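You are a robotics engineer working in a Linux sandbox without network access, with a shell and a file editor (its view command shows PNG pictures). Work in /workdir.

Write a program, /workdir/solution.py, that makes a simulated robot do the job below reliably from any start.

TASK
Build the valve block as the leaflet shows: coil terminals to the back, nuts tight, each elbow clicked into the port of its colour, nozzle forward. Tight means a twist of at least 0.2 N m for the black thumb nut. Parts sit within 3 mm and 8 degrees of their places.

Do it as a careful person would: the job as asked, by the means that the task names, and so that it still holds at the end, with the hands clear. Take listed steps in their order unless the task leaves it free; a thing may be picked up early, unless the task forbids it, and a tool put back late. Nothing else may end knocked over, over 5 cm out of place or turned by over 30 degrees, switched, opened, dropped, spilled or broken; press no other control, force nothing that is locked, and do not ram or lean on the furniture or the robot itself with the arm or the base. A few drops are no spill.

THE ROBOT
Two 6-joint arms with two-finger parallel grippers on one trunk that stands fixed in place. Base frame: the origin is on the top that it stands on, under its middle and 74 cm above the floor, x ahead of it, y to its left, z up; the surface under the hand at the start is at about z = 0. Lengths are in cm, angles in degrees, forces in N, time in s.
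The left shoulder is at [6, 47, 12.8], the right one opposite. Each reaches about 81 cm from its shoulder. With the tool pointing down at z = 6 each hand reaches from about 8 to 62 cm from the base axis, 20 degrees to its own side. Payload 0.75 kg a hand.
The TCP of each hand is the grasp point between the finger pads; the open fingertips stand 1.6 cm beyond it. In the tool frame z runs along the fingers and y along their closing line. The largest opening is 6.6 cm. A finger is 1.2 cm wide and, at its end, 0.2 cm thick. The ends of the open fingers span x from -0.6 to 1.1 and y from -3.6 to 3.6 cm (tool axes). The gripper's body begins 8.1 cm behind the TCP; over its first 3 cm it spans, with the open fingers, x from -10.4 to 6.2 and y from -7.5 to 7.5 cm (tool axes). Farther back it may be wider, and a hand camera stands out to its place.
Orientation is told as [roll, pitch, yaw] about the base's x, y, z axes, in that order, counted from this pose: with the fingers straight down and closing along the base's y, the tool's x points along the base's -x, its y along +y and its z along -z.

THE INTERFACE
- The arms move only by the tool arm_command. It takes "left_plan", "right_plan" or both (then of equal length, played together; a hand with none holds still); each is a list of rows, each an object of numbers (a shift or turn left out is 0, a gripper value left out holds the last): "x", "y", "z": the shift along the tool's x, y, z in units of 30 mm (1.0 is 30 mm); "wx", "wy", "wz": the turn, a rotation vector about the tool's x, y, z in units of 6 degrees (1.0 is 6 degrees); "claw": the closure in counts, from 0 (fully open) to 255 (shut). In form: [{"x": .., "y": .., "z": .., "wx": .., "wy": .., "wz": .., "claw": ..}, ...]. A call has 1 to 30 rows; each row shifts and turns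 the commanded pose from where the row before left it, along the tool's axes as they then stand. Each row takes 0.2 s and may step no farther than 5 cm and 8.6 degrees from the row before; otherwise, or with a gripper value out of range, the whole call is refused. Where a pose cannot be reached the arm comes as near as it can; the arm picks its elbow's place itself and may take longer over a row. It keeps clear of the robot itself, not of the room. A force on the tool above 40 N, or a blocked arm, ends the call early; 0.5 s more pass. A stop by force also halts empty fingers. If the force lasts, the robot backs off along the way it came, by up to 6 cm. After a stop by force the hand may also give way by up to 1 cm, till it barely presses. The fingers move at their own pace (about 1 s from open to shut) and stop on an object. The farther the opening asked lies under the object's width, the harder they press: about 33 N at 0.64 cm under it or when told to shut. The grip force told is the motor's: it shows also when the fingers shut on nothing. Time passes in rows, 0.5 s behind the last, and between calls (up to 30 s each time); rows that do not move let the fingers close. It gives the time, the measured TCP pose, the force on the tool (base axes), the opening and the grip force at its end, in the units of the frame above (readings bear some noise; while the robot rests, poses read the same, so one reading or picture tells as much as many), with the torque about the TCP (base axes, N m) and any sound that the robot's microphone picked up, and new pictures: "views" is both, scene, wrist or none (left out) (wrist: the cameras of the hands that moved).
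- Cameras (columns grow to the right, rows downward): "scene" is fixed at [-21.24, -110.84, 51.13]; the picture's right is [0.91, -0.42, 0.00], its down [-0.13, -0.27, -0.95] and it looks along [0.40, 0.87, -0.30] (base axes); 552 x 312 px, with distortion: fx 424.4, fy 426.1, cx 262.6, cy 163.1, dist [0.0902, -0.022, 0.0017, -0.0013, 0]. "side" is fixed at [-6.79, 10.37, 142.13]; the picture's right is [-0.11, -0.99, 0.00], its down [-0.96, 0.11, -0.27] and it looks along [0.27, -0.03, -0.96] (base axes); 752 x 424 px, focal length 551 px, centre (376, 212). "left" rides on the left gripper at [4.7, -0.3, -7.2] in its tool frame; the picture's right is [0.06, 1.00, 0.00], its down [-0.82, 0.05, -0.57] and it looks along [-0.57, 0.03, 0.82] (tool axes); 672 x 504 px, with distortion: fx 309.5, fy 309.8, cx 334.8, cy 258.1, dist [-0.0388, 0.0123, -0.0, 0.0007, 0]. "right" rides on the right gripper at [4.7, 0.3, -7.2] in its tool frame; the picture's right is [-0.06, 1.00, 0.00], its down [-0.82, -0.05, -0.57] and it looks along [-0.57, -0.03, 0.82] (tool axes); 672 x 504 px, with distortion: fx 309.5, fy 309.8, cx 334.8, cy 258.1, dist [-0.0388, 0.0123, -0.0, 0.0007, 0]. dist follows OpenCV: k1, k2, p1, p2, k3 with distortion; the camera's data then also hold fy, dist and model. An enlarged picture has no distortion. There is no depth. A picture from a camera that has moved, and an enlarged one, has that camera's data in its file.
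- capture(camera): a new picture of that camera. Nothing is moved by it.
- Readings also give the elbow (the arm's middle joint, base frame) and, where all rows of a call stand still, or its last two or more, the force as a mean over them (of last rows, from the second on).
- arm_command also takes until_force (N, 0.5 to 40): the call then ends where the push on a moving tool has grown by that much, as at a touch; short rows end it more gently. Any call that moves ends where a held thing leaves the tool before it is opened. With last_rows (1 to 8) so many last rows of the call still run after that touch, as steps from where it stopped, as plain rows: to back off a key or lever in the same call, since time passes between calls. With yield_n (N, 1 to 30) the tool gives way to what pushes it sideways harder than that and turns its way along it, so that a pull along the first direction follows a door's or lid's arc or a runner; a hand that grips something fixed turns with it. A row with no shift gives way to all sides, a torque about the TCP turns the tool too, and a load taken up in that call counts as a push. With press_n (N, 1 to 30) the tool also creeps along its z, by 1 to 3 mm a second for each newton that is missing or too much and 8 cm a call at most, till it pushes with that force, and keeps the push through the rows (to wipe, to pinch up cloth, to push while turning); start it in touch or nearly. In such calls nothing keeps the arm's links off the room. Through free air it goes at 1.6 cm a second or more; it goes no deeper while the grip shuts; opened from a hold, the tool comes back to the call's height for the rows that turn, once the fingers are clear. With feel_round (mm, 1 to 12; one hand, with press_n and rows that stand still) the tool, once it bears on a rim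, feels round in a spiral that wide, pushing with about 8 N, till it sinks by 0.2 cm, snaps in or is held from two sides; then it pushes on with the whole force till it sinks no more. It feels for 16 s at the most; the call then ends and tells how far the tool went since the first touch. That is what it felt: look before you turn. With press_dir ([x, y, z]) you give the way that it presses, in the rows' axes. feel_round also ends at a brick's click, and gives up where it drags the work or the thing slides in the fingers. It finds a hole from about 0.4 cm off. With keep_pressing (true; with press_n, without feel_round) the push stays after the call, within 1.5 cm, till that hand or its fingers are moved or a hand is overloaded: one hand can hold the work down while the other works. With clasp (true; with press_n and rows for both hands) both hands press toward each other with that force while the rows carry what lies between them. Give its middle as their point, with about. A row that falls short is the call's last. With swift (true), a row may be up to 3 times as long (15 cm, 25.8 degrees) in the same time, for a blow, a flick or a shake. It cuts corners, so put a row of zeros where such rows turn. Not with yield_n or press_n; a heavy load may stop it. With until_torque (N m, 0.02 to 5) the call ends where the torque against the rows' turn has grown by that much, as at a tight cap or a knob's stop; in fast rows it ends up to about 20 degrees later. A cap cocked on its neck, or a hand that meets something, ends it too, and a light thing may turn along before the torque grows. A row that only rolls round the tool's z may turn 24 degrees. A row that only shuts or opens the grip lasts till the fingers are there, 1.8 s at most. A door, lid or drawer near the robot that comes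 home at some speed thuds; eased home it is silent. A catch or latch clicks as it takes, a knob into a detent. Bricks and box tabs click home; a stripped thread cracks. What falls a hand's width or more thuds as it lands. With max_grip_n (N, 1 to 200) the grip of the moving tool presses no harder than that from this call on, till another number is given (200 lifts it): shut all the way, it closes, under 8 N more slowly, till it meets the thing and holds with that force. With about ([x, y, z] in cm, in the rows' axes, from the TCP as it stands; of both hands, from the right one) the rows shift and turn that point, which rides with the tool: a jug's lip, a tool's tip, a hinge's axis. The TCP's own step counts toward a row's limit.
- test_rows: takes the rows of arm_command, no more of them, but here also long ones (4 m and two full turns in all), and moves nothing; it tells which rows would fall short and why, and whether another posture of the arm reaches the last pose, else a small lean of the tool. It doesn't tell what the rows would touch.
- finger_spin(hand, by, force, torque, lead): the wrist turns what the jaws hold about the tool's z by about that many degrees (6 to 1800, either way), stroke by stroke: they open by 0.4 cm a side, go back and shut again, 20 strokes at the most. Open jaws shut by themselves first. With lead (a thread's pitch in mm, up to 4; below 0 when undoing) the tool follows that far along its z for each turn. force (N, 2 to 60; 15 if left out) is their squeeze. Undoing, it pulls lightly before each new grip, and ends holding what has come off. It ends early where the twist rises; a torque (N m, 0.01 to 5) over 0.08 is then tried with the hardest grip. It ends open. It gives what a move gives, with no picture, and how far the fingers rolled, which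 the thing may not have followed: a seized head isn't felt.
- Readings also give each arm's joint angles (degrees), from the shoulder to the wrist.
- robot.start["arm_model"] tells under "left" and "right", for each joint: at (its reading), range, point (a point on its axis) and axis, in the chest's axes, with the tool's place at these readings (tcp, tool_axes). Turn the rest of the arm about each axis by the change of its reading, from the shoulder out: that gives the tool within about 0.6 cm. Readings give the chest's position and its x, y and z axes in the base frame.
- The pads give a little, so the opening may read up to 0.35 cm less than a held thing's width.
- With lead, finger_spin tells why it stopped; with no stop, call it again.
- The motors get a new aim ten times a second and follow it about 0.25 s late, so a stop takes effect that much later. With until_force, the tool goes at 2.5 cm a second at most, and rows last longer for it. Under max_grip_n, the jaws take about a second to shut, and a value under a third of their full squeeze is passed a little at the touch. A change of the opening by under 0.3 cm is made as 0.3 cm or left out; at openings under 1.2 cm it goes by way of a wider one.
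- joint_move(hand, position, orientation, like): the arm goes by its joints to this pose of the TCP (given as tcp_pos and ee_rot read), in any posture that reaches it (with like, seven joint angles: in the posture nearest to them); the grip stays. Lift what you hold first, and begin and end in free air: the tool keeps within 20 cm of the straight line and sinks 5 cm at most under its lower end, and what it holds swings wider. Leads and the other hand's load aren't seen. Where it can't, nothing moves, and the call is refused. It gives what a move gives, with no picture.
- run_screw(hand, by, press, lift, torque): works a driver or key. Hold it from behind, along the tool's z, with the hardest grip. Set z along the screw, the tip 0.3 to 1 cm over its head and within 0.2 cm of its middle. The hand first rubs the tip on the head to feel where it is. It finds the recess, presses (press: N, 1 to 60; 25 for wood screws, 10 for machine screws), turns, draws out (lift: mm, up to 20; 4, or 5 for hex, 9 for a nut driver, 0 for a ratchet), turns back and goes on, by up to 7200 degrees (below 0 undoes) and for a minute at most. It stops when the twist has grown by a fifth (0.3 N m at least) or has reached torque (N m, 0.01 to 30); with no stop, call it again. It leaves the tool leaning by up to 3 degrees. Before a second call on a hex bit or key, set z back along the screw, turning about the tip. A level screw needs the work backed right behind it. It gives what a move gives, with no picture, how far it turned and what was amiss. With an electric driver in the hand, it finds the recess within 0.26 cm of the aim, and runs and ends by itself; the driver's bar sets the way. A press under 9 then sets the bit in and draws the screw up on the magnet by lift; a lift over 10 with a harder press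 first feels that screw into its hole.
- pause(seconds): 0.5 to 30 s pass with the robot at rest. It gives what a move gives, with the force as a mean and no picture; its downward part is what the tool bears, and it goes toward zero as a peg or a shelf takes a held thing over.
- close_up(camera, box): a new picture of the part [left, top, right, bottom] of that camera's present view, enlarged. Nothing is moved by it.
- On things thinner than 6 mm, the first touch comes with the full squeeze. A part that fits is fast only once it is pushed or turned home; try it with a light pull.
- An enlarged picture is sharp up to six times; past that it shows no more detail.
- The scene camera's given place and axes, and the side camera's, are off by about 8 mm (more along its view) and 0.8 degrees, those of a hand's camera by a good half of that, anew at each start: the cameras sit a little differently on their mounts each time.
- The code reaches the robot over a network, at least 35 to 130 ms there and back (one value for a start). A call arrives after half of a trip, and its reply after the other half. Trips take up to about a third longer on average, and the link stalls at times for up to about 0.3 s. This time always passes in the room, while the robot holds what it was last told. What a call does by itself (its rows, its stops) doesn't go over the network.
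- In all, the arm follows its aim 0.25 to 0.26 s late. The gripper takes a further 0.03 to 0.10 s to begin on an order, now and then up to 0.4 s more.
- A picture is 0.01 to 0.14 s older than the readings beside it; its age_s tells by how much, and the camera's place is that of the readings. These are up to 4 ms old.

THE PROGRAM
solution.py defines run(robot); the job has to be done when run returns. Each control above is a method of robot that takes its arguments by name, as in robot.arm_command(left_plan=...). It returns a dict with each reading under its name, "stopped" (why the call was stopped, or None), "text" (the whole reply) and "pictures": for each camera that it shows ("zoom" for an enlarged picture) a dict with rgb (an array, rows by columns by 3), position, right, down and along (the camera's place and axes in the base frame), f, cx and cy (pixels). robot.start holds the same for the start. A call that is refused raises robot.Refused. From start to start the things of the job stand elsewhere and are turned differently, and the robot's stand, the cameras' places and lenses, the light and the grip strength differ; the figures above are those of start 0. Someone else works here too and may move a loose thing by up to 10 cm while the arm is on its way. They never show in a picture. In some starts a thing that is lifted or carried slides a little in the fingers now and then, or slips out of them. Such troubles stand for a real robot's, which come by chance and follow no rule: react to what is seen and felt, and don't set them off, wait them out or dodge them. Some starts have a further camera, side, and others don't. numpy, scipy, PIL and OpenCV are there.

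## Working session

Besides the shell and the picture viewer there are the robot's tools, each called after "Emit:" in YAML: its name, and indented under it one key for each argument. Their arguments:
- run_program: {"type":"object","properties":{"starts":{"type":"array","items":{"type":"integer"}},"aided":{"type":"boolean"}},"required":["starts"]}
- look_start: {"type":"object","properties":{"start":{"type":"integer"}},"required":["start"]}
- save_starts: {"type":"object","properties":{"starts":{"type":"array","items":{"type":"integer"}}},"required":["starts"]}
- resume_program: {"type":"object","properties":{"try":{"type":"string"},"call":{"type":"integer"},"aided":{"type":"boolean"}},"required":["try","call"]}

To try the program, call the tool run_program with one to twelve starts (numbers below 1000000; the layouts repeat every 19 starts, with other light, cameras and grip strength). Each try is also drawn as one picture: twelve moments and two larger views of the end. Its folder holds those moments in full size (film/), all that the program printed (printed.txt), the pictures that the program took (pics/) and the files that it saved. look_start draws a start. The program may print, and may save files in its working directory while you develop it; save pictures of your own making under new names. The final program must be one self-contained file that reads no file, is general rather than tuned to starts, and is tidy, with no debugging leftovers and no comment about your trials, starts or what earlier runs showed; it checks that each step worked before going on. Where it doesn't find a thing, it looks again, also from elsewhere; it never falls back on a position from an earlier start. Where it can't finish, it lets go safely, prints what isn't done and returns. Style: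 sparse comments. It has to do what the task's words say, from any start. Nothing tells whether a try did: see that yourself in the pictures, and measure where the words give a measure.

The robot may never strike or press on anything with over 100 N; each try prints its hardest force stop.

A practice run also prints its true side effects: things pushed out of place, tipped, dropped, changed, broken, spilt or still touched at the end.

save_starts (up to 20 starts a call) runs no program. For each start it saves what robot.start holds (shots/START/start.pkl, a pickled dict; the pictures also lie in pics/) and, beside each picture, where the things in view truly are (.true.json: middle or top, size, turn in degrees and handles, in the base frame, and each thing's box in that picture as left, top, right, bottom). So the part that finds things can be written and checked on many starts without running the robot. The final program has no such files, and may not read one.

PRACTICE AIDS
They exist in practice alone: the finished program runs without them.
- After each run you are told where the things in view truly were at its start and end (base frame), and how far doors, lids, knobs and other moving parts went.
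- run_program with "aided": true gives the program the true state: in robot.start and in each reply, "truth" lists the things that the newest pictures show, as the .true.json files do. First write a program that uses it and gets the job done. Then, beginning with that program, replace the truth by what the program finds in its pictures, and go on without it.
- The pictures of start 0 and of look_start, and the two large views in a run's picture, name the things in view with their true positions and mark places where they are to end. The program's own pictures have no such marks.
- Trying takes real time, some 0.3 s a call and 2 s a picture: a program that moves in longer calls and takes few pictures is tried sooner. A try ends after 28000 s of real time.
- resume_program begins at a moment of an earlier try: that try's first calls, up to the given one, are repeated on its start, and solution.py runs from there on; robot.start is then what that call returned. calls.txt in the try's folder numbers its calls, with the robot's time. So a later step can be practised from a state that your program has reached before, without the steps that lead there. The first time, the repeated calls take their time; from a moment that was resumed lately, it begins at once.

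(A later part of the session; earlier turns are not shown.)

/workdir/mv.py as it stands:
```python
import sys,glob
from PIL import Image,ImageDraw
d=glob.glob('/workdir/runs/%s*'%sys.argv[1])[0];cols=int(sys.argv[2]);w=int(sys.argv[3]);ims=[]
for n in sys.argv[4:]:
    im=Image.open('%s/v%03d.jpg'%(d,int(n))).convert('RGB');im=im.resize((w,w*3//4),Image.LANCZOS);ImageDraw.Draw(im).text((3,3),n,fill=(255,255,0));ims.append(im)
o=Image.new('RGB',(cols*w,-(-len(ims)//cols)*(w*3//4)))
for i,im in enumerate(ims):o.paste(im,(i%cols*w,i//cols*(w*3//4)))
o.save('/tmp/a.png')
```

```bash
cd /workdir/dev; wc -l *.py | tail -80; cat h_job.py
```

```text
    19 e2.py
    41 e3.py
    51 e4.py
    79 e_data.py
    22 e_probe.py
     6 ed.py
   182 f_bench.py
   130 g_plan.py
   518 h_job.py
    64 kin.py
    54 off.py
    81 spy.py
     4 strip.py
    13 t1.py
    14 t10.py
    13 t11.py
    16 t12.py
    10 t13.py
    11 t14.py
    25 t15.py
     9 t16.py
     5 t17.py
     8 t18.py
    11 t19.py
    17 t2.py
    16 t20.py
    10 t21.py
    11 t22.py
    16 t23.py
    17 t24.py
    11 t25.py
    15 t26.py
    16 t27.py
    24 t28.py
    10 t29.py
    21 t3.py
    11 t30.py
    19 t31.py
     6 t32.py
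    14 t33.py
    21 t34.py
     7 t35.py
    20 t36.py
    13 t37.py
     7 t38.py
    45 t39.py
    23 t4.py
    13 t40.py
    11 t41.py
    42 t42.py
     7 t43.py
    28 t44.py
    21 t45.py
     8 t46.py
    28 t47.py
    37 t48.py
    14 t49.py
    17 t5.py
    27 t50.py
    28 t51.py
    13 t52.py
    15 t53.py
    12 t6.py
    16 t7.py
     8 t8.py
    25 t9.py
     8 tv.py
    43 vis0.py
    27 x1.py
    27 x10.py
    26 x11.py
    18 x2.py
    37 x3.py
    25 x4.py
     8 x5.py
    40 x6.py
     6 x7.py
    45 x8.py
    24 x9.py
  3754 total


# ---------------------------------------------------------------- the job

SURVEY = [(22, 14, 0, 0), (38, 22, 0, 0), (48, 38, 0, 0), (27, 40, 0, 0), (14, 30, 0, 15), (9, 16, -5, 25)]
ASPECTS = [(0, 0, 0, 20), (35, -15, 0, 17), (-40, 10, 15, 17), (-85, 0, 0, 19), (0, -25, -15, 16), (-20, -10, 30, 18)]
LOOKS = np.array([rz(yaw) @ ry(pitch) @ rx(roll) @ DOWN for yaw in range(-180, 180, 20)
                  for pitch in range(-30, 46, 15) for roll in range(-30, 31, 15)])


class Job:
    def __init__(self, robot):
        self.robot, self.clicked = robot, set()
        self.arms = [Arm(robot, side, self.clicked) for side in ('left', 'right')]
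        self.bench = Bench([arm.chain.shoulder for arm in self.arms])
        self.ground, self.tried, self.used, self.tight = Ground([], 24), [], [], 0
        self.plan = self.placing = self.trouble = None

    def park(self, arm):
        goal = tool((24, 38 * arm.sign, 28))
        if norm((arm.pose - goal)[:3, 3]) > 4:
            arm.travel(goal, self.ground, WIDE)

    def use(self, arm):
        self.park(self.arms[arm is self.arms[0]])
        return arm

    def survey(self, aside=0):
        views = []
        for arm, (x, y, yaw, pitch) in itertools.product(self.arms, SURVEY):
            pose = tool((x - aside / 2, (y + aside) * arm.sign, 28), (yaw + 3 * aside) * arm.sign, pitch)
            self.use(arm).travel(pose, self.ground, WIDE)
            views.append(arm.look())
        return views

    def calibrate(self, views):
        for view in views:
            self.bench.sight_block(view)
        for arm in self.arms:
            if arm.sightings:
                self.bench.block = arm.calibrate(self.bench.block, arm is self.arms[0])

    def circle_block(self, arm):
        """Looks at the block from several sides."""
        target = at(self.bench.block, (-1, 2 * arm.sign, TOP))
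        sideways = rz(heading(target - arm.chain.shoulder))[:, 1]
        for yaw, pitch, roll, distance in ASPECTS:
            R = np.array([rot(-lean * sideways) @ rz(yaw * arm.sign) @ ry(k * pitch) @ rx(k * roll * arm.sign) @ DOWN
                          for k in (1, 0.6, 0.2) for lean in (0, 8, 16, 24)])
            poses = frame(target - R @ at(arm.mount, (0, -0.35 * distance, distance)), R)
            for pose in poses[np.isfinite(arm.strain(poses)) & self.ground.free(poses, WIDE)][:1]:
                self.use(arm).travel(pose, self.ground, WIDE)
                yield arm.look()

    def prepare(self):
        """Finds the block, calibrates both arms on it and maps the bench."""
        for arm in self.arms:
            arm.move(arm.within_reach(raised(arm.pose, max(28 - arm.pose[2, 3], 0.1))))
        views = []
        for aside in 0, 3, 6:
            views += self.survey(aside)
            if any(self.bench.find_block(find_rings(view)) for view in views):
                break
        else:
            raise Trouble('the manifold is not in sight')
        self.calibrate(views)
        self.bench.chart([view.arm.register(view) for view in views])
        self.ground = self.bench.ground(floor=4)
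        for arm in self.arms:
            for view in self.circle_block(arm):
                self.calibrate([view])
                views.append(view)
            arm.sight_fingers([view for view in views if view.arm is arm][2:5])
        self.bench.chart([view.arm.register(view) for view in views])
        self.bench.update(views)
        self.bench.first_views = nearest(views, self.bench.block[:3, 3], 12)
        self.ground = self.bench.ground(floor=3)

    def view(self, point, distance=17):
        """A picture down on a point, from the arm that gets there best."""
        options = []
        for arm in self.arms:
            ray = at(arm.mount, (0, -0.25 * distance, distance))
            poses = frame(point - LOOKS @ ray, LOOKS)
            slant = 1 + (LOOKS @ (ray - arm.mount[:3, 3]))[:, 2] / distance
            cost = arm.strain(poses) + 10 * slant + np.abs(arm.joints(poses)[0] - arm.q).max(1) / 150
            cost += 0.08 * (norm(point - arm.chain.shoulder) + np.where(self.ground.free(poses, WIDE), 0, np.inf))
            options += zip(cost, itertools.repeat(arm), poses)
        for cost, arm, pose in sorted(options, key=lambda option: option[0])[:60:3]:
            if np.isfinite(cost) and self.use(arm).travel(pose, self.ground, WIDE):
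                return arm.look()
        raise Trouble('no view of the point %s' % point.round())

    def inspect(self, thing):
        """The part as a near look shows it, or None if it is not there."""
        self.bench.loose.remove(thing)
        if thing.left and thing.left[0].depth and self.confirm(None, thing.kind, *thing.left):
            return None
        view, kind = self.view(thing.middle), thing.kind
        self.bench.update([view], thing.middle, 6 + kind.radius)
        near = [other for other in self.bench.loose if other.kind is kind and norm(other.middle - thing.middle) < 3]
        if not near:
            note('gone', kind.name, thing.middle); show(view)
            self.bench.update([self.view(thing.middle, 28)], thing.middle, 14)
            return None
        thing, tried, count = near[0], [], 9 if self.bench.tumbled else 5
        view = view.arm.look(thing.middle, np.clip(11 / kind.radius, 1, 4))
        for score, guess in thing.guesses:
            if len(tried) < count and all(norm(offset(guess, other)[3:]) > 40 for _, other in tried):
                tried.append((score, guess))
        spread = [0.5, 0.5, 0.1, 0.3, 0.3, 10]
        fits = [(score, Fit([view], kind.shape, guess, spread, 0.4)) for score, guess in tried]
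        _, best = max(fits, key=lambda pair: 2 * pair[0] + pair[1].score + kind.whiteness(view, pair[1].pose))
        if kind is COIL:  # its colours look alike when it stands on its head
            over = Fit([view], kind.shape, best.pose @ frame((0, 0, 2 * kind.middle[2]), rx(180)), spread, 0.4)
            best = over if over.score > best.score + 0.05 else best
        note('inspect', kind.name, thing.middle, ' '.join('%.2f/%.2f/%.1f' % (s, f.score, kind.whiteness(view, f.pose)) for s, f in fits), best.moved); show(view, (kind.shape, best.pose))
        if best.score < 0.25:
            self.bench.loose.remove(thing)
            return None
        thing.pose = best.pose
        return thing

    def search_block(self, kind):
        self.bench.find_strays([self.view(at(self.bench.block, (-1, y, TOP)), 20) for y in (-6, 0, 6)], kind)

    def next_part(self, kind):
        def promise(thing):
            return thing.score - 0.2 * sum(norm(thing.middle - spot) < 2 for other, spot in self.tried if other is kind)

        searches = [3, None, -3]
        for _ in range(12):
            least = 0.2 * len(searches) - 0.2
            things = [thing for thing in self.bench.loose if thing.kind is kind and promise(thing) > least]
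            if things:
                thing = max(things, key=promise)
                thing = thing if thing.sure else self.inspect(thing)
                if thing:
                    self.tried.append((kind, thing.middle))
                    thing.sure = False
                    return thing
            elif searches:
                aside, self.bench.tumbled = searches.pop(0), True
                if aside:
                    self.bench.update(self.survey(aside))
                else:
                    self.search_block(kind)
        raise Trouble('the %s is out of sight or out of reach' % kind.name)

    def pick(self, plan):
        thing, kind = plan.thing, plan.kind
        for arm, pose, grasp in plan.grasps():
            goal = pose @ grasp.hand
            opening = min(grasp.width + np.array([1.8, 1.4, 1]), key=lambda w: plan.ground.cramp(goal[None], w)[0])
            if self.use(arm).travel(goal @ BACK, self.ground, opening, [goal]):
                break
        self.used.append((arm, grasp))
        arm.part = kind
        note('pick', arm.side, 'cost', plan.cost, 'tilt', np.degrees(np.arccos(-goal[2, 2])), 'width', grasp.width, opening, grasp.lifts, grasp.square)
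        view = arm.look(at(pose, kind.middle), np.clip(6 / kind.radius, 1, 4))
        fit = Fit([view], kind.shape, pose, [0.4, 0.4, 0.1, 0.3, 0.3, 5], 0.6)
        note('hover', fit.score, fit.moved); show(view, (kind.shape, fit.pose))
        if fit.score < 0.3:
            raise Trouble('the %s is not where it was' % kind.name)
        goal = raised(fit.pose @ grasp.hand, 0 if grasp.square else -0.15)
        near = goal @ frame((0, 0, at(grasp.hold, kind.points)[:, 2].min().clip(0, TIP) - TIP - 0.3))
        arm.move(near)
        arm.settle(near, 0.15, 0.25, 1.5, 3, PAD)
        arm.move(goal, 0.3)
        arm.settle(goal, 0.2, 0.15, 1.5, 2, PAD)
        if arm.force[2] > 7:
            arm.push(3)
        miss = offset(goal, arm.pose)
        arm.grip(0)
        note('gripped', miss, arm.opening, grasp.width, arm.force)
        if arm.reply['stopped'] or not -0.4 < arm.opening - grasp.width < 0.2:
            arm.grip(opening)
            arm.move(arm.pose @ BACK)
            raise Trouble('the fingers did not get the %s' % kind.name)
        self.bench.loose.remove(thing)
        arm.load = Grasp(kind, grasp.hand @ twist(miss * (1, 0, 1, 0, 1, 0)), grasp.width, 0, grasp.lifts, grasp.square)
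        arm.last_seen = thing.middle
        return arm

    def lift(self, arm, plan):
        """Raises the part. Where it binds in a hole, it is rubbed loose."""
        goal = arm.within_reach(raised(arm.pose, 3))
        for _ in range(5):
            if arm.move(goal, until_force=20):
                return
            arm.check_grip()
            note('BINDS', arm.force)
            arm.push(-4)
            arm.stir(PAD, 0.2, 3)
        arm.push(0)
        arm.release(plan.ground)
        raise Trouble('the %s is stuck' % plan.kind.name)

    def drag(self, arm, plan):
        _, pose = next(plan.destinations(arm))
        note('drag', offset(plan.thing.pose, pose))
        arm.move(raised(pose @ arm.load.hand, 0.2), 0.3)
        arm.check_grip()
        arm.release(plan.ground)
        arm.last_seen = None
        self.bench.loose.append(Thing(plan.kind, pose))

    def sight_load(self, arm):
        """Finds how the part lies between the fingers."""
        arm.check_grip()
        kind, hold = arm.load.kind, arm.load.hold
        view = arm.look(at(arm.pose @ hold, kind.middle), np.clip(5 / kind.radius, 1, 4))
        if kind in ELBOWS.values():
            view.ignore(at(self.bench.block, loop(self.bench.port(kind), 1.3)))
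        pads, spread = view.hand @ frame(PAD), [0.3, 0.03, 0.2, 0.5 if arm.load.square else 4, 3, 0.5]
        fit = Fit([view], kind.shape, view.hand @ hold, spread, 0.3, pads)
        if fit.score < 0.5:
            tilts = (0, 5, -5) + (12, -12, 25, -25) * (kind is not NUT)  # a nut's outline fits many tilts
            slides = [pads @ frame((x, 0, z), ry(tilt)) @ frame(-PAD) @ hold
                      for x, z in ((0, 0), (0.5, 0.3), (-0.5, -0.3)) for tilt in tilts]
            best = max((Fit([view], kind.shape, T, spread, 0.3, pads) for T in slides), key=lambda fit: fit.score)
            note('slid?', fit.score, best.score, offset(pads, best.pose @ inv(hold) @ frame(PAD)))
            fit = best if best.score > fit.score + 0.1 else fit
        for _ in range(3):
            if np.abs(fit.moved[:6] / spread).max() > 2:
                fit = Fit([view], kind.shape, fit.pose, spread, 0.3, pads)
        note('in hand', fit.score, fit.moved); show(view, (kind.shape, fit.pose))
        if fit.score > 0.25:
            arm.load.hand = inv(fit.pose) @ view.hand
        arm.last_seen = at(arm.pose, PAD)

    def sight_place(self, view, place, pose):
        """The pose for the part, as this picture shows the block or the rack."""
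        if place.fixture is None:
            return pose
        (shape, T), screens, load = place.fixture, view.screens, view.arm.load
        things = self.bench.built + self.bench.loose + ([Thing(load.kind, view.hand @ load.hold)] if load else [])
        view.screens = screens + [(thing.pose, solid) for thing in things for solid in thing.kind.shape.solids]
        fit = Fit([view], shape, T, [0.15, 0.15, 0.1, 0.3, 0.3, 0.5], 0.3, frame(pose[:3, 3]))
        view.screens = screens
        note('target', fit.score, fit.count, fit.moved); show(view, (shape, fit.pose))
        return fit.pose @ inv(T) @ pose if fit.score > 0.4 else pose

    def put(self, arm, plan, seats=True):
        load, kind = arm.load, plan.kind
        for _ in range(3):
            hand = load.hand
            for place, pose in plan.destinations(arm, seats):
                if arm.travel(raised(pose, place.depth + 1.5) @ hand, self.ground, then=[pose @ hand]):
                    break
            note('put', 'final' if place.final else 'stop', pose[:3, 3], place.depth, place.cost)
            self.sight_load(arm)
            if norm(offset(hand, load.hand)[3:]) < 5:
                break
        self.placing = place, pose
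        if place.depth:
            self.thread(arm, place, pose)
        else:
            arm.move(pose @ load.hand)
        self.leave(arm, plan, place, pose)

    def swivel(self, arm, plan):
        """Turns the nozzle of an elbow that is clicked in forward again."""
        seat = plan.seats[0]
        self.placing = seat, seat.pose
        goal = frame((arm.pose @ arm.load.hold)[:3, 3], seat.pose[:3, :3]) @ arm.load.hand
        arm.move(goal, 0.3)
        arm.settle(goal, 0.3, 0.3, 1.5, 2, PAD)
        self.leave(arm, plan, seat, seat.pose)

    def leave(self, arm, plan, place, pose):
        kind = plan.kind
        if place.final and kind in ELBOWS.values():
            self.click(arm)
        if place.depth:
            arm.push(2)
        arm.release(plan.ground)
        note('released', arm.opening, arm.force)
        self.placing = None
        if not self.confirm(None if kind in self.clicked else arm, kind, place, pose):
            raise Trouble('the %s is not where it was put' % kind.name)
        arm.last_seen = None

    def sight_left(self, arm, kind, place, pose):
        """By how much a part that was left at a place stands too high and is turned; None if it is not there."""
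        for distance in (None, 15) if arm else (15, 19):
            view = self.view(pose[:3, 3], distance) if distance else arm.look(at(pose, kind.middle), 1.5)
            rest = raised(self.sight_place(view, place, pose), -place.drop)
            if kind is PLUNGER and place.final:
                note('plugged', plugged(view, at(rest, (0, 0, 2.65)))); show(view)
                if plugged(view, at(rest, (0, 0, 2.65))):
                    return 0, 0
                continue
            starts = [(dz, 0) for dz in {0, (place.drop + 0.4) * place.final}]
            if place.depth and kind in ELBOWS.values():
                starts += [(0, yaw) for yaw in range(20, 360, 20) if distance]
                view.screens.append((rest, box((-0.6, 0.6), (-0.6, 0.6), (-2, -0.05))))
            spread, foot = [0.1, 0.1, 0.3, 1, 1, 10], frame(rest[:3, 3])
            fits = [(Fit([view], kind.shape, rest @ frame((0, 0, dz), rz(yaw)), spread, 0.4, foot), yaw)
                    for dz, yaw in starts]
            fit, _ = max(fits, key=lambda pair: pair[0].score - 0.1 * (pair[1] > 0))
            note('left', kind.name, fit.score, offset(rest, fit.pose)[[2, 5]], fit.moved, np.array([f.score for f, _ in fits])); show(view, (kind.shape, fit.pose))
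            if fit.score > 0.35:
                return offset(rest, fit.pose)[[2, 5]] * (place.final, place.depth > 0)
        return None

    def confirm(self, arm, kind, place, pose):
        """Looks whether the part stands at a place, and notes it as built in or as loose."""
        seen = self.sight_left(arm, kind, place, pose)
        if seen is None:
            return False
        (height, yaw), rest = seen, raised(pose, -place.drop)
        fast = kind in self.clicked and abs(yaw) < 5 if kind in ELBOWS.values() else kind is NUT or height < 0.3
        if place.final and fast:
            self.bench.built.append(Thing(kind, rest))
            self.used.clear()
        else:
            self.bench.loose.append(Thing(kind, rest @ frame((0, 0, height), rz(yaw)), left=(place, pose)))
        return True

    def thread(self, arm, place, pose):
        """Gets the part into its hole or onto its pin, with a new look for each try."""
        for short in 0.06, 0.25, 0, 0.35:  # pressing drives the tip of a leaning hand forward
            aim = self.sight_place(arm.look(), place, pose) @ arm.load.hand
            if self.insert(arm, frame(-short * aim[:3, 2] * (1, 1, 0)) @ aim, place.depth):
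                return
            arm.push(0)
            for height in 4, 1.5:  # it may have tilted in the fingers
                arm.move(arm.within_reach(raised(pose, place.depth + height) @ arm.load.hand), 0.3)
                self.sight_load(arm)
        raise Trouble('the %s does not go in' % arm.load.kind.name)

    def insert(self, arm, goal, depth):
        """Lowers the part into or onto its seat. Where it bears on the rim, it is rubbed round till it sinks."""
        def height():
            return at(arm.pose, point)[2] - at(goal, point)[2]

        kind = arm.load.kind
        point = at(arm.load.hold, (0, 0, kind.points[:, 2].min()))
        arm.settle(raised(goal, height()), 0.3, 0.5, 1.5, 1, point)
        arm.move(raised(goal, depth + 0.7), 0.3)
        idle = np.clip(arm.force[2], -1, 4)
        arm.nudge(goal, point, height() - depth - 0.3)
        inside, stalls = False, 0
        log = []  #D
        for _ in range(30):
            start, push = height(), (12 if inside else 6) + stalls / 3
            arm.nudge(goal, point, np.clip((push + idle - arm.force[2]) * arm.give, -0.3, height() + 0.5))
            arm.check_grip()
            log.append('%d: %.1f %.1f %.2f %.1f F%.0f;' % (stalls, *drift(goal, arm.pose, point) * (10, 10, 1), (height() - depth) * 10, arm.force[2] - idle))  #D
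            bearing = arm.force[2] - idle > 0.6 * push
            if height() < (min(0.4 + 0.12 * stalls, 0.7) if bearing and kind in ELBOWS.values() else 0.2):
                note('INSERTED', *log, height())
                return True
            if not inside and height() < depth - 0.35:
                inside, goal = True, frame((*drift(goal, arm.pose, point)[:2], 0)) @ goal
            if bearing and height() > start - 0.2:
                stalls += 1
                if stalls > 6:
                    break
                radius = 0.06 * stalls + 0.04
                arm.stir(point, radius, 6 * radius * (kind is BAR))
        note('STUCK', *log)
        return False

    def click(self, arm):
        forces = [14, 20, 25, 29, 32, 34, 36, None, 35, 37]
        while arm.part not in self.clicked:
            if not forces:
                arm.push(0)
                raise Trouble('the %s does not click' % arm.part.name)
            force = forces.pop(0)
            if force:
                arm.push(force)
            else:
                arm.stir(PAD, 0.1, 2)
            note('push', force, arm.force, arm.pose[:3, 3])

    def tighten(self, seat):
        """Tightens a nut with the arm that reaches it best. The hand leans no more than the reach needs."""
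        pads, options = at(seat.pose, (0, 0, NUT_GRIP - NUT_START)), []
        for arm, lean in itertools.product(self.arms, np.arange(0, 9, 0.5)):
            hand = tool(pads, heading(pads - arm.chain.shoulder), -lean) @ frame((0, 0, -PAD[2] - lean / 40))
            options.append((arm.strain(hand) + lean + 20 * max(1.4 - arm.joints(hand)[1], 0), arm, hand))
        _, arm, hand = min(options, key=lambda option: option[0])
        note('tighten', arm.side, np.degrees(np.arccos(-hand[2, 2])), arm.joints(hand)[1])
        if not self.use(arm).travel(hand @ BACK, self.ground, NUT_OPEN):
            raise Trouble('the nut is out of reach')
        tight = self.screw(arm, self.sight_place(arm.look(), seat, hand))
        arm.move(arm.pose @ BACK)
        seen = self.sight_left(arm, NUT, seat, seat.pose)
        if not tight or seen is not None and seen[0] > 0.5:
            raise Trouble('the nut does not get tight')

    def screw(self, arm, hand):
        """Turns the nut down, stroke by stroke, till it withstands the torque twice."""
        def centred():
            return hand @ frame(R=rz(heading((inv(hand) @ arm.pose)[:, 0])))

        torque, bearing, width, (first, last) = 0.26, False, NUT.grasps[0].width, arm.limits[5]
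        arm.roll(first - arm.q[5], 23)
        arm.move(centred(), 0.3)
        for _ in range(14):
            arm.settle(centred(), 0.2, 0.2, 2, 4, PAD)
            arm.grip(0)
            if abs(arm.opening - width) > 0.35:
                arm.grip(NUT_OPEN)
                break
            start = arm.q[5]
            arm.roll(*((115, 4) if bearing else (last - start, 12)), until_torque=torque)
            stopped, turned = arm.reply['stopped'] or '', arm.q[5] - start
            note('stroke', turned, arm.torque, arm.opening, (arm.pose - hand)[:3, 3], stopped[30:70])
            held = abs(arm.opening - width) < 0.15
            arm.push(0)
            arm.grip(NUT_OPEN)
            if bearing and held and 'torque' in stopped and turned < 30:
                return True
            if stopped and 'torque' not in stopped:
                torque = max(torque - 0.015, 0.23)
            bearing = bool(stopped)
            arm.settle(raised(centred(), 0.2), 0.4, 0.35, 2, 4, PAD)
            if not arm.roll((0 if bearing else first) - arm.q[5], 23, until_torque=0.25):  # a finger met the bar
                note('BAR', arm.torque, (arm.pose - hand)[:3, 3])
                hand = raised(hand, 0.2)
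        return False

    def advance(self, kind):
        """Takes a part to its seat, or to where it can be grasped better."""
        self.placing = None
        self.plan = Plan(self.arms, self.bench, self.next_part(kind), self.used, kind in self.clicked)
        self.ground = self.bench.ground(floor=3)
        arm = self.pick(self.plan)
        if kind in self.clicked:
            self.swivel(arm, self.plan)
        elif arm.load.lifts:
            self.lift(arm, self.plan)
            self.sight_load(arm)
            self.put(arm, self.plan)
        else:
            self.drag(arm, self.plan)

    def recover(self):
        """Puts down what a hand still holds, and looks for what it has lost."""
        for arm in self.arms:
            if arm.holding and arm.load.lifts and arm.load.kind not in self.clicked:
                self.attempt(self.put, arm, self.plan, False)
            if arm.holding:
                arm.move(raised(arm.pose, min(2 - arm.pose[2, 3], 0.1)), 0.3, until_force=18)
                arm.release(self.plan.ground)
            if arm.last_seen is not None:
                start, end = arm.last_seen, at(arm.pose, PAD)
                if arm.load:
                    arm.release(self.plan.ground)
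                arm.last_seen, self.bench.tumbled = None, True
                if self.placing and self.confirm(arm, self.plan.kind, *self.placing):
                    continue
                for spot in np.linspace(start, end, int(norm(end - start) / 15 + 1.7)) * (1, 1, 0):
                    self.bench.update([self.view(spot, 26)], spot, 14)
                if sum(thing.kind is arm.part for thing in self.bench.loose) < len(self.bench.vacancies(arm.part)):
                    self.search_block(arm.part)

    def attempt(self, step, *arguments):
        try:
            step(*arguments)
        except Exception as trouble:
            note('TROUBLE', trouble)
            print('Setback: %s.' % trouble)
            self.trouble = trouble
            return False
        return True

    def fit_all(self, kinds):
        tries = dict.fromkeys(kinds, 0)
        while missing := [kind for kind in kinds if self.bench.vacancies(kind)]:
            kind = min(missing, key=lambda kind: tries[kind] // 6)
            if tries[kind] > 12 + 3 * kind.count:
                raise Trouble('gave up on the %s: %s' % (kind.name, self.trouble))
            tries[kind] += 1
            checkpoint(self, kind.name)
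            if not self.attempt(self.advance, kind):
                self.attempt(self.recover)
            self.ground = self.bench.ground(floor=3)

    def build(self):
        for kind in PLUNGER, COIL, BAR, NUT:
            self.fit_all([kind])
        for seat in self.bench.seats(NUT):
            if self.tight > (seat.pose[1, 3] < self.bench.block[1, 3]): continue  #D
            checkpoint(self, 'tighten')
            if not any(self.attempt(self.tighten, seat) for _ in range(4)):
                raise self.trouble
            self.tight += 1
        self.fit_all(ELBOWS.values())
        for thing in [thing for thing in self.bench.built[:-1] if thing.kind in self.clicked]:
            self.bench.built.remove(thing)  # a later elbow's fitting may have turned it
            self.confirm(None, thing.kind, self.bench.seats(thing.kind)[0], thing.pose)
        self.fit_all(ELBOWS.values())

    def undone(self):
        built = [thing.kind for thing in self.bench.built]
        steps = [('fitting the ' + kind.name, built.count(kind), kind.count)
                 for kind in (PLUNGER, COIL, BAR, NUT, *ELBOWS.values())]
        steps.insert(4, ('tightening the nut', self.tight, NUT.count))
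        return ['%s (%d of %d done)' % step for step in steps if step[1] < step[2]]


def run(robot):
    job = Job(robot)
    job = resumed(robot) or job  #D
    if job.bench.block is not None: job.prepare = int  #D
    if job.attempt(job.prepare) and job.attempt(job.build):
        print('The valve block is built.')
    else:
        note('NOT DONE', job.trouble)
        print('Not done: %s. Reason: %s.' % (', '.join(job.undone()), job.trouble))
        job.attempt(job.recover)
    for arm in job.arms:
        job.attempt(job.park, arm)
```

```bash
cd /workdir; python3 mv.py 072_start324 3 600 327 330 334 337 382 385; cat dev/b2_things.py
```

```text
# ---------------------------------------------------------------- the things on the bench

TOP, PORT_X, TUBE_X, ROW, STUDS = 3.0, -2.45, 0.856, (6, 2, -2, -6), (9.6, -9.6)
NUT_START, NUT_OPEN = 7.4, 4.4
NUT_GRIP = 7.95  # pads at this height hold the knob all the way down the thread
COLOURS = 'red', 'yellow', 'green', 'blue'
TIP, WIDE = 1.6, 6.62  # the fingertips' place along the tool, and their widest opening
PAD, BACK = np.array([0.3, 0, TIP - 0.5]), frame((0, 0, -3))


def block_shape(ports):
    solids = [lathe([(0.736, 0), (0.736, 2.64), (0.68, 2.7)], 'yellow', frame((TUBE_X, y, TOP))) for y in ROW]
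    for y in STUDS:
        solids += [lathe(profile, 'any', frame((TUBE_X, y, 0)))
                   for profile in ([(0.7, TOP), (0.7, 5.8)], [(0.3, 5.8), (0.3, 8.3), (0.22, 8.4)])]
    marks = [(loop((PORT_X, y, TOP), r), ink) for y, colour in zip(ROW, ports)
             for r, ink in ((1.041, colour), (0.565, 'any'))]
    return Shape(solids, marks, 0.2)


BLOCK_BULK = [box((-5.1, 4), (-13.8, 13.8), (0, 1)), box((-4.8, 3.8), (-12.3, 12.3), (0, 1.9)),
              box((-3.9, 3.2), (-11.7, 11.7), (0, TOP)), box((3, 5.4), (-0.7, 0.7), (0, 2.3))]
RACK_BULK = [box((-1.55, 1.55), (-8.25, 8.25), (0, 1.8)), box((-1.5, 1.5), (-9.9, 9.9), (0, 0.9))]
TENT = [box((z / 2.8 - 0.9, 18.9 - z / 2.8), (-21.2, 21.2), (0, z + 1.5)) for z in np.arange(0, 26, 1.5)]
MAST = [lathe([(r, 0), (r, z)], T=frame((x, 0, 0)))
        for x, r, z in ((0, 4.9, 7.5), (0, 3.3, 12), (-0.7, 2.2, 18), (-3.2, 2.2, 27), (-7.5, 3.5, 60))]
FEET = [lathe([(r, 0), (r, z)]) for r, z in ((11.5, 2), (8, 10), (5.5, 25))] + [box((-21, -5), (-7, 7), (0, 7))]
POSTS = [box((27, 60), y, (0, 70)) for y in ((54, 90), (-90, -54))]
HOLES = np.array([(0, y, 1.9) for y in (6.6, 2.2, -2.2, -6.6)])


class Grasp:
    """The hand's pose on a part. Some can only drag it; some are not square to its sides and only serve to shift it."""

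    def __init__(self, kind, hand, width, cost, lifts=True, square=True):
        self.kind, self.hand, self.width, self.cost, self.lifts, self.square = kind, hand, width, cost, lifts, square

    @property
    def hold(self):
        return inv(self.hand)


class Look:
    """How a part shows in colour when it lies in one of some rests; the last patch is the one to search for."""

    def __init__(self, patches, rests=((rz(0), 0),), turns=range(0, 360, 15), below=0.0):
        self.patches, self.turns = patches, turns
        self.points = np.vstack([P for P, _ in patches])
        middle = (self.points.min(0) + self.points.max(0)) / 2
        self.radius, self.spread = norm(self.points - middle).max(), np.ptp(patches[-1][0], axis=0).max() / 4
        poses = [frame(R=R) @ frame(-middle) for R, _ in rests]
        self.rests = [(raised(T, -at(T, self.points)[:, 2].min()), odd) for T, (_, odd) in zip(poses, rests)]
        self.height = at(self.rests[0][0], self.points)[:, 2].max() - below


class Kind:
    """A part's shape, its usual and its fallen look, and where it can be pinched."""

    def __init__(self, name, count, shape, looks, pinches=(), folds=1, white=None):
        self.name, self.count, self.shape, self.looks, self.white = name, count, shape, looks, white
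        self.points, self.radius = looks[0].points, looks[0].radius
        self.middle = (self.points.min(0) + self.points.max(0)) / 2
        self.skin = np.vstack([self.points, along(self.points, 1)[0]])
        self.twins = frame(R=rz(np.arange(folds) * 360 / folds))
        self.grasps = [Grasp(self, frame(centre, R @ ry(tilt) @ rz(flip)) @ frame(-pad), *rest)
                       for centre, R, pad, *rest in pinches
                       for tilt in (175, 185, *range(0, 360, 10)) for flip in (0, 180)]

    def whiteness(self, view, pose):
        return 0 if self.white is None else view.read(view.rgb, at(pose, self.white)).min(1).mean() / 255


def plunger_kind():
    body = lathe([(0.5, 0.45), (0.5, 2.68), (0.435, 2.75)])
    tip, top = lathe([(0.34, 0), (0.5, 0.2), (0.5, 0.45)], 'dark'), loop((0, 0, 2.75), 0.435)
    shape = Shape([body, tip], [(top, 'any'), (loop((0, 0, 2.68), 0.5), 'grey')], 0.05)
    upright = Look([(np.vstack([tip.points, body.points]), ''), (top, 'grey light')], turns=[0])
    lying = Look([(tip.points, 'dark'), (body.points, ''), (body.points * (0.6, 0.6, 1), 'grey light')],
                 [(ry(90), 0.1)], below=0.1)
    return Kind('plunger', 4, shape, [upright, lying],
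                [((0, 0, 2.15), rz(0), PAD, 1, 0), ((0, 0, 2.15), rz(0), PAD + (0, 0, 0.3), 1, 2)], folds=24)


def coil_kind():
    flanges = [box((-1.4, 1.4), (-1.4, 1.4), z, 'dark', 0.14, 0.05) for z in ((0, 0.2), (2.6, 2.8))]
    body = box((-1.28, 1.28), (-1.28, 1.28), (0.2, 2.6), 'orange', 0.22)
    terminal = box((1.3, 1.9), (-0.8, 0.8), (1.7, 2.7), 'light')
    marks = [(P * (1, s, s) + (0, 0, 1.4), ink) for s, bore in ((1, 0.795), (-1, 0.98)) for P, ink in (
        (loop((0, 0, 1.4), bore), 'dark'), (oblong((-1.35, 1.35), (-1.35, 1.35), 1.4, 0.1), 'light'))]
    label = oblong((0.94, 1.84), (-0.75, 0.75), 1.29) @ ry(-90).T
    patches = [(body.points, 'orange red wood dark grey'), (terminal.points, 'light wood yellow')]
    patches += [(flange.points, 'dark grey orange red') for flange in flanges]
    sides = [(flange.points, 'dark grey') for flange in flanges]
    sides += [patches[1], (label, 'light grey wood'), (body.points, 'orange red')]
    lying = Look(sides, [(R, 0.03) for R in (rx(90), rx(-90), ry(-90), ry(73.6))], below=0.3)
    pinches = [((0, 0, 2.3), rz(0), PAD, 2.8, 0), ((0.25, 0, 2.2), rz(90), PAD, 3.3, 4),
               ((0, 0, 0.5), rz(0), PAD, 2.8, 6)]
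    return Kind('coil', 4, Shape(flanges + [body, terminal], marks + [(label, 'light')]), [Look(patches), lying],
                pinches, white=oblong((1.55, 1.75), (-0.5, 0.5), 2.7, 0.05))


def bar_kind():
    body = box((-1.1, 1.1), (-10.8, 10.8), (0, 0.9), 'any', 0.25, 0.04)
    top = oblong((-1.06, 1.06), (-10.76, 10.76), 0.9, 0.25)
    marks = [(loop((0, y, 0.9), 0.355 if y in STUDS else 0.5), 'dark') for y in STUDS + ROW]
    look = Look([(body.points, ''), (top, 'light grey dark')], turns=range(0, 180, 3))
    return Kind('bar', 1, Shape([body], marks + [(top, 'grey')], 0.15), [look],
                [((0, y, 0.65), rz(90), PAD, 2.2, abs(y) / 3, abs(y) < 4) for y in (0, 3, -3, 6, -6, 9, -9)], folds=2)


def nut_kind():
    rim = loop((0, 0, 1.5), 1.385 - 0.13 * np.abs(np.sin(np.arange(96) * np.pi / 12)) ** 1.4, 96)
    knob, hub = Solid(np.vstack([rim, rim - (0, 0, 1.03)]), 'dark'), lathe([(0.7, 0), (0.7, 0.47)], 'dark')
    look = Look([(np.vstack([knob.points, hub.points]), ''), (rim, 'dark grey')], turns=(0, 15, 30))
    return Kind('nut', 2, Shape([knob, hub], [(rim, 'grey'), (loop((0, 0, 1.5), 0.355), 'dark')], 0.08), [look],
                [((0, 0, 1.1), rz(22.5), PAD * (0, 0, 1), 2.6, 0)], folds=8)


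def elbow_kind(colour):
    nozzle = frame((0, 0, 1.1), ry(-90))
    solids = [box((-0.8, 0.8), (-0.8, 0.8), (0, 1.9), colour, 0.25, 0.25),
              lathe([(0.29, -1.4), (0.4, -1.25), (0.4, 0.1)], colour)]
    solids += [lathe(profile, colour, nozzle) for profile in (
        [(0.32, 0.7), (0.32, 1.4)], [(0.41, 1.3), (0.32, 1.8)], [(0.41, 1.8), (0.275, 2.4)])]
    look = Look([(solid.points, colour) for solid in solids[::-1]],
                [(rx(90), 0), (rx(-90), 0), (ry(90), 0.08), (rx(180), 0.12)], below=0.3)
    return Kind(colour + ' elbow', 1, Shape(solids, step=0.08), [look], [
        ((0, 0, 1), rz(0), PAD, 1.6, 0), ((-0.8, 0, 1.1), rz(90), PAD, 3.2, 0.5), ((0, 0, 0.25), rx(90), PAD, 3.3, 1)])


def rack_shape(pitch, bore, top):
    holes = [(loop((0, k * pitch, top), bore), 'dark') for k in (-1.5, -0.5, 0.5, 1.5)]
    return Shape([], holes + [(oblong((-1.52, 1.52), (-1.5 * pitch - 1.68, 1.5 * pitch + 1.68), top), 'any')])


PLUNGER, COIL, BAR, NUT = plunger_kind(), coil_kind(), bar_kind(), nut_kind()
ELBOW_RACK, PLUNGER_RACK = rack_shape(4.4, 0.43, 1.8), rack_shape(4.2, 0.56, 1.4)
RACK = Kind('rack', 2, ELBOW_RACK,
            [Look([(RACK_BULK[0].points, ''), (ELBOW_RACK.marks[-1][0], 'wood')], turns=range(0, 180, 5))])
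ELBOWS = {colour: elbow_kind(colour) for colour in COLOURS}


def fingers(opening):
    return [Solid(np.vstack([oblong((-0.2, 0.82), (0, 0.16), TIP), oblong((-1.83, 1.74), (0.445, 2.2), -3.05)])
                  * (1, s, 1) + (0, s * opening / 2, 0), 'dark') for s in (1, -1)]


def finger_roots(opening):
    return [Solid(np.vstack([oblong((-1.9, 1.8), (0.4, 2.3), -3), oblong((-2.6, 2.6), (0.5, 5.5), -4.2),
                             oblong((-2.6, 3.4), (0.5, 5.5), -7)]) * (1, s, 1) + (0, s * opening / 2, 0))
            for s in (1, -1)]


def hand_points(opening):
    """Points on the fingers, and on the rest of the hand."""
    half = opening / 2
    tips = [(x, s * (half + y), TIP - d) for s in (1, -1) for d in (0, 0.5, 1, 1.7, 2.6, 3.6, 4.6)
            for x in np.linspace(-0.22 - 0.35 * d, 0.8 + 0.2 * d, 3) for y in (0.1 * d, 0.16 + 0.42 * d)]
    body = [(x, s * (half + y), -5) for s in (1, -1) for x in (-2.4, 0.4, 3.3) for y in (0.5, 2.2, 4)]
    body += [(x, y, -8.1) for x in (-2.2, 2.2) for y in np.linspace(-7.5, 7.5, 9)]
    body += [(x, y, z) for y in (-2.4, -0.8, 0.8, 2.4) for x, z in (
        (4, -7.3), (5.5, -7.3), (6.3, -8.4), (-5, -10), (-8, -9.8), (-10.6, -9.4), (-11.4, -12.3))]
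    return np.array(tips), np.vstack([body] + [loop((0, 0, z), 4.5, 10) for z in (-13, -18, -23)])
```

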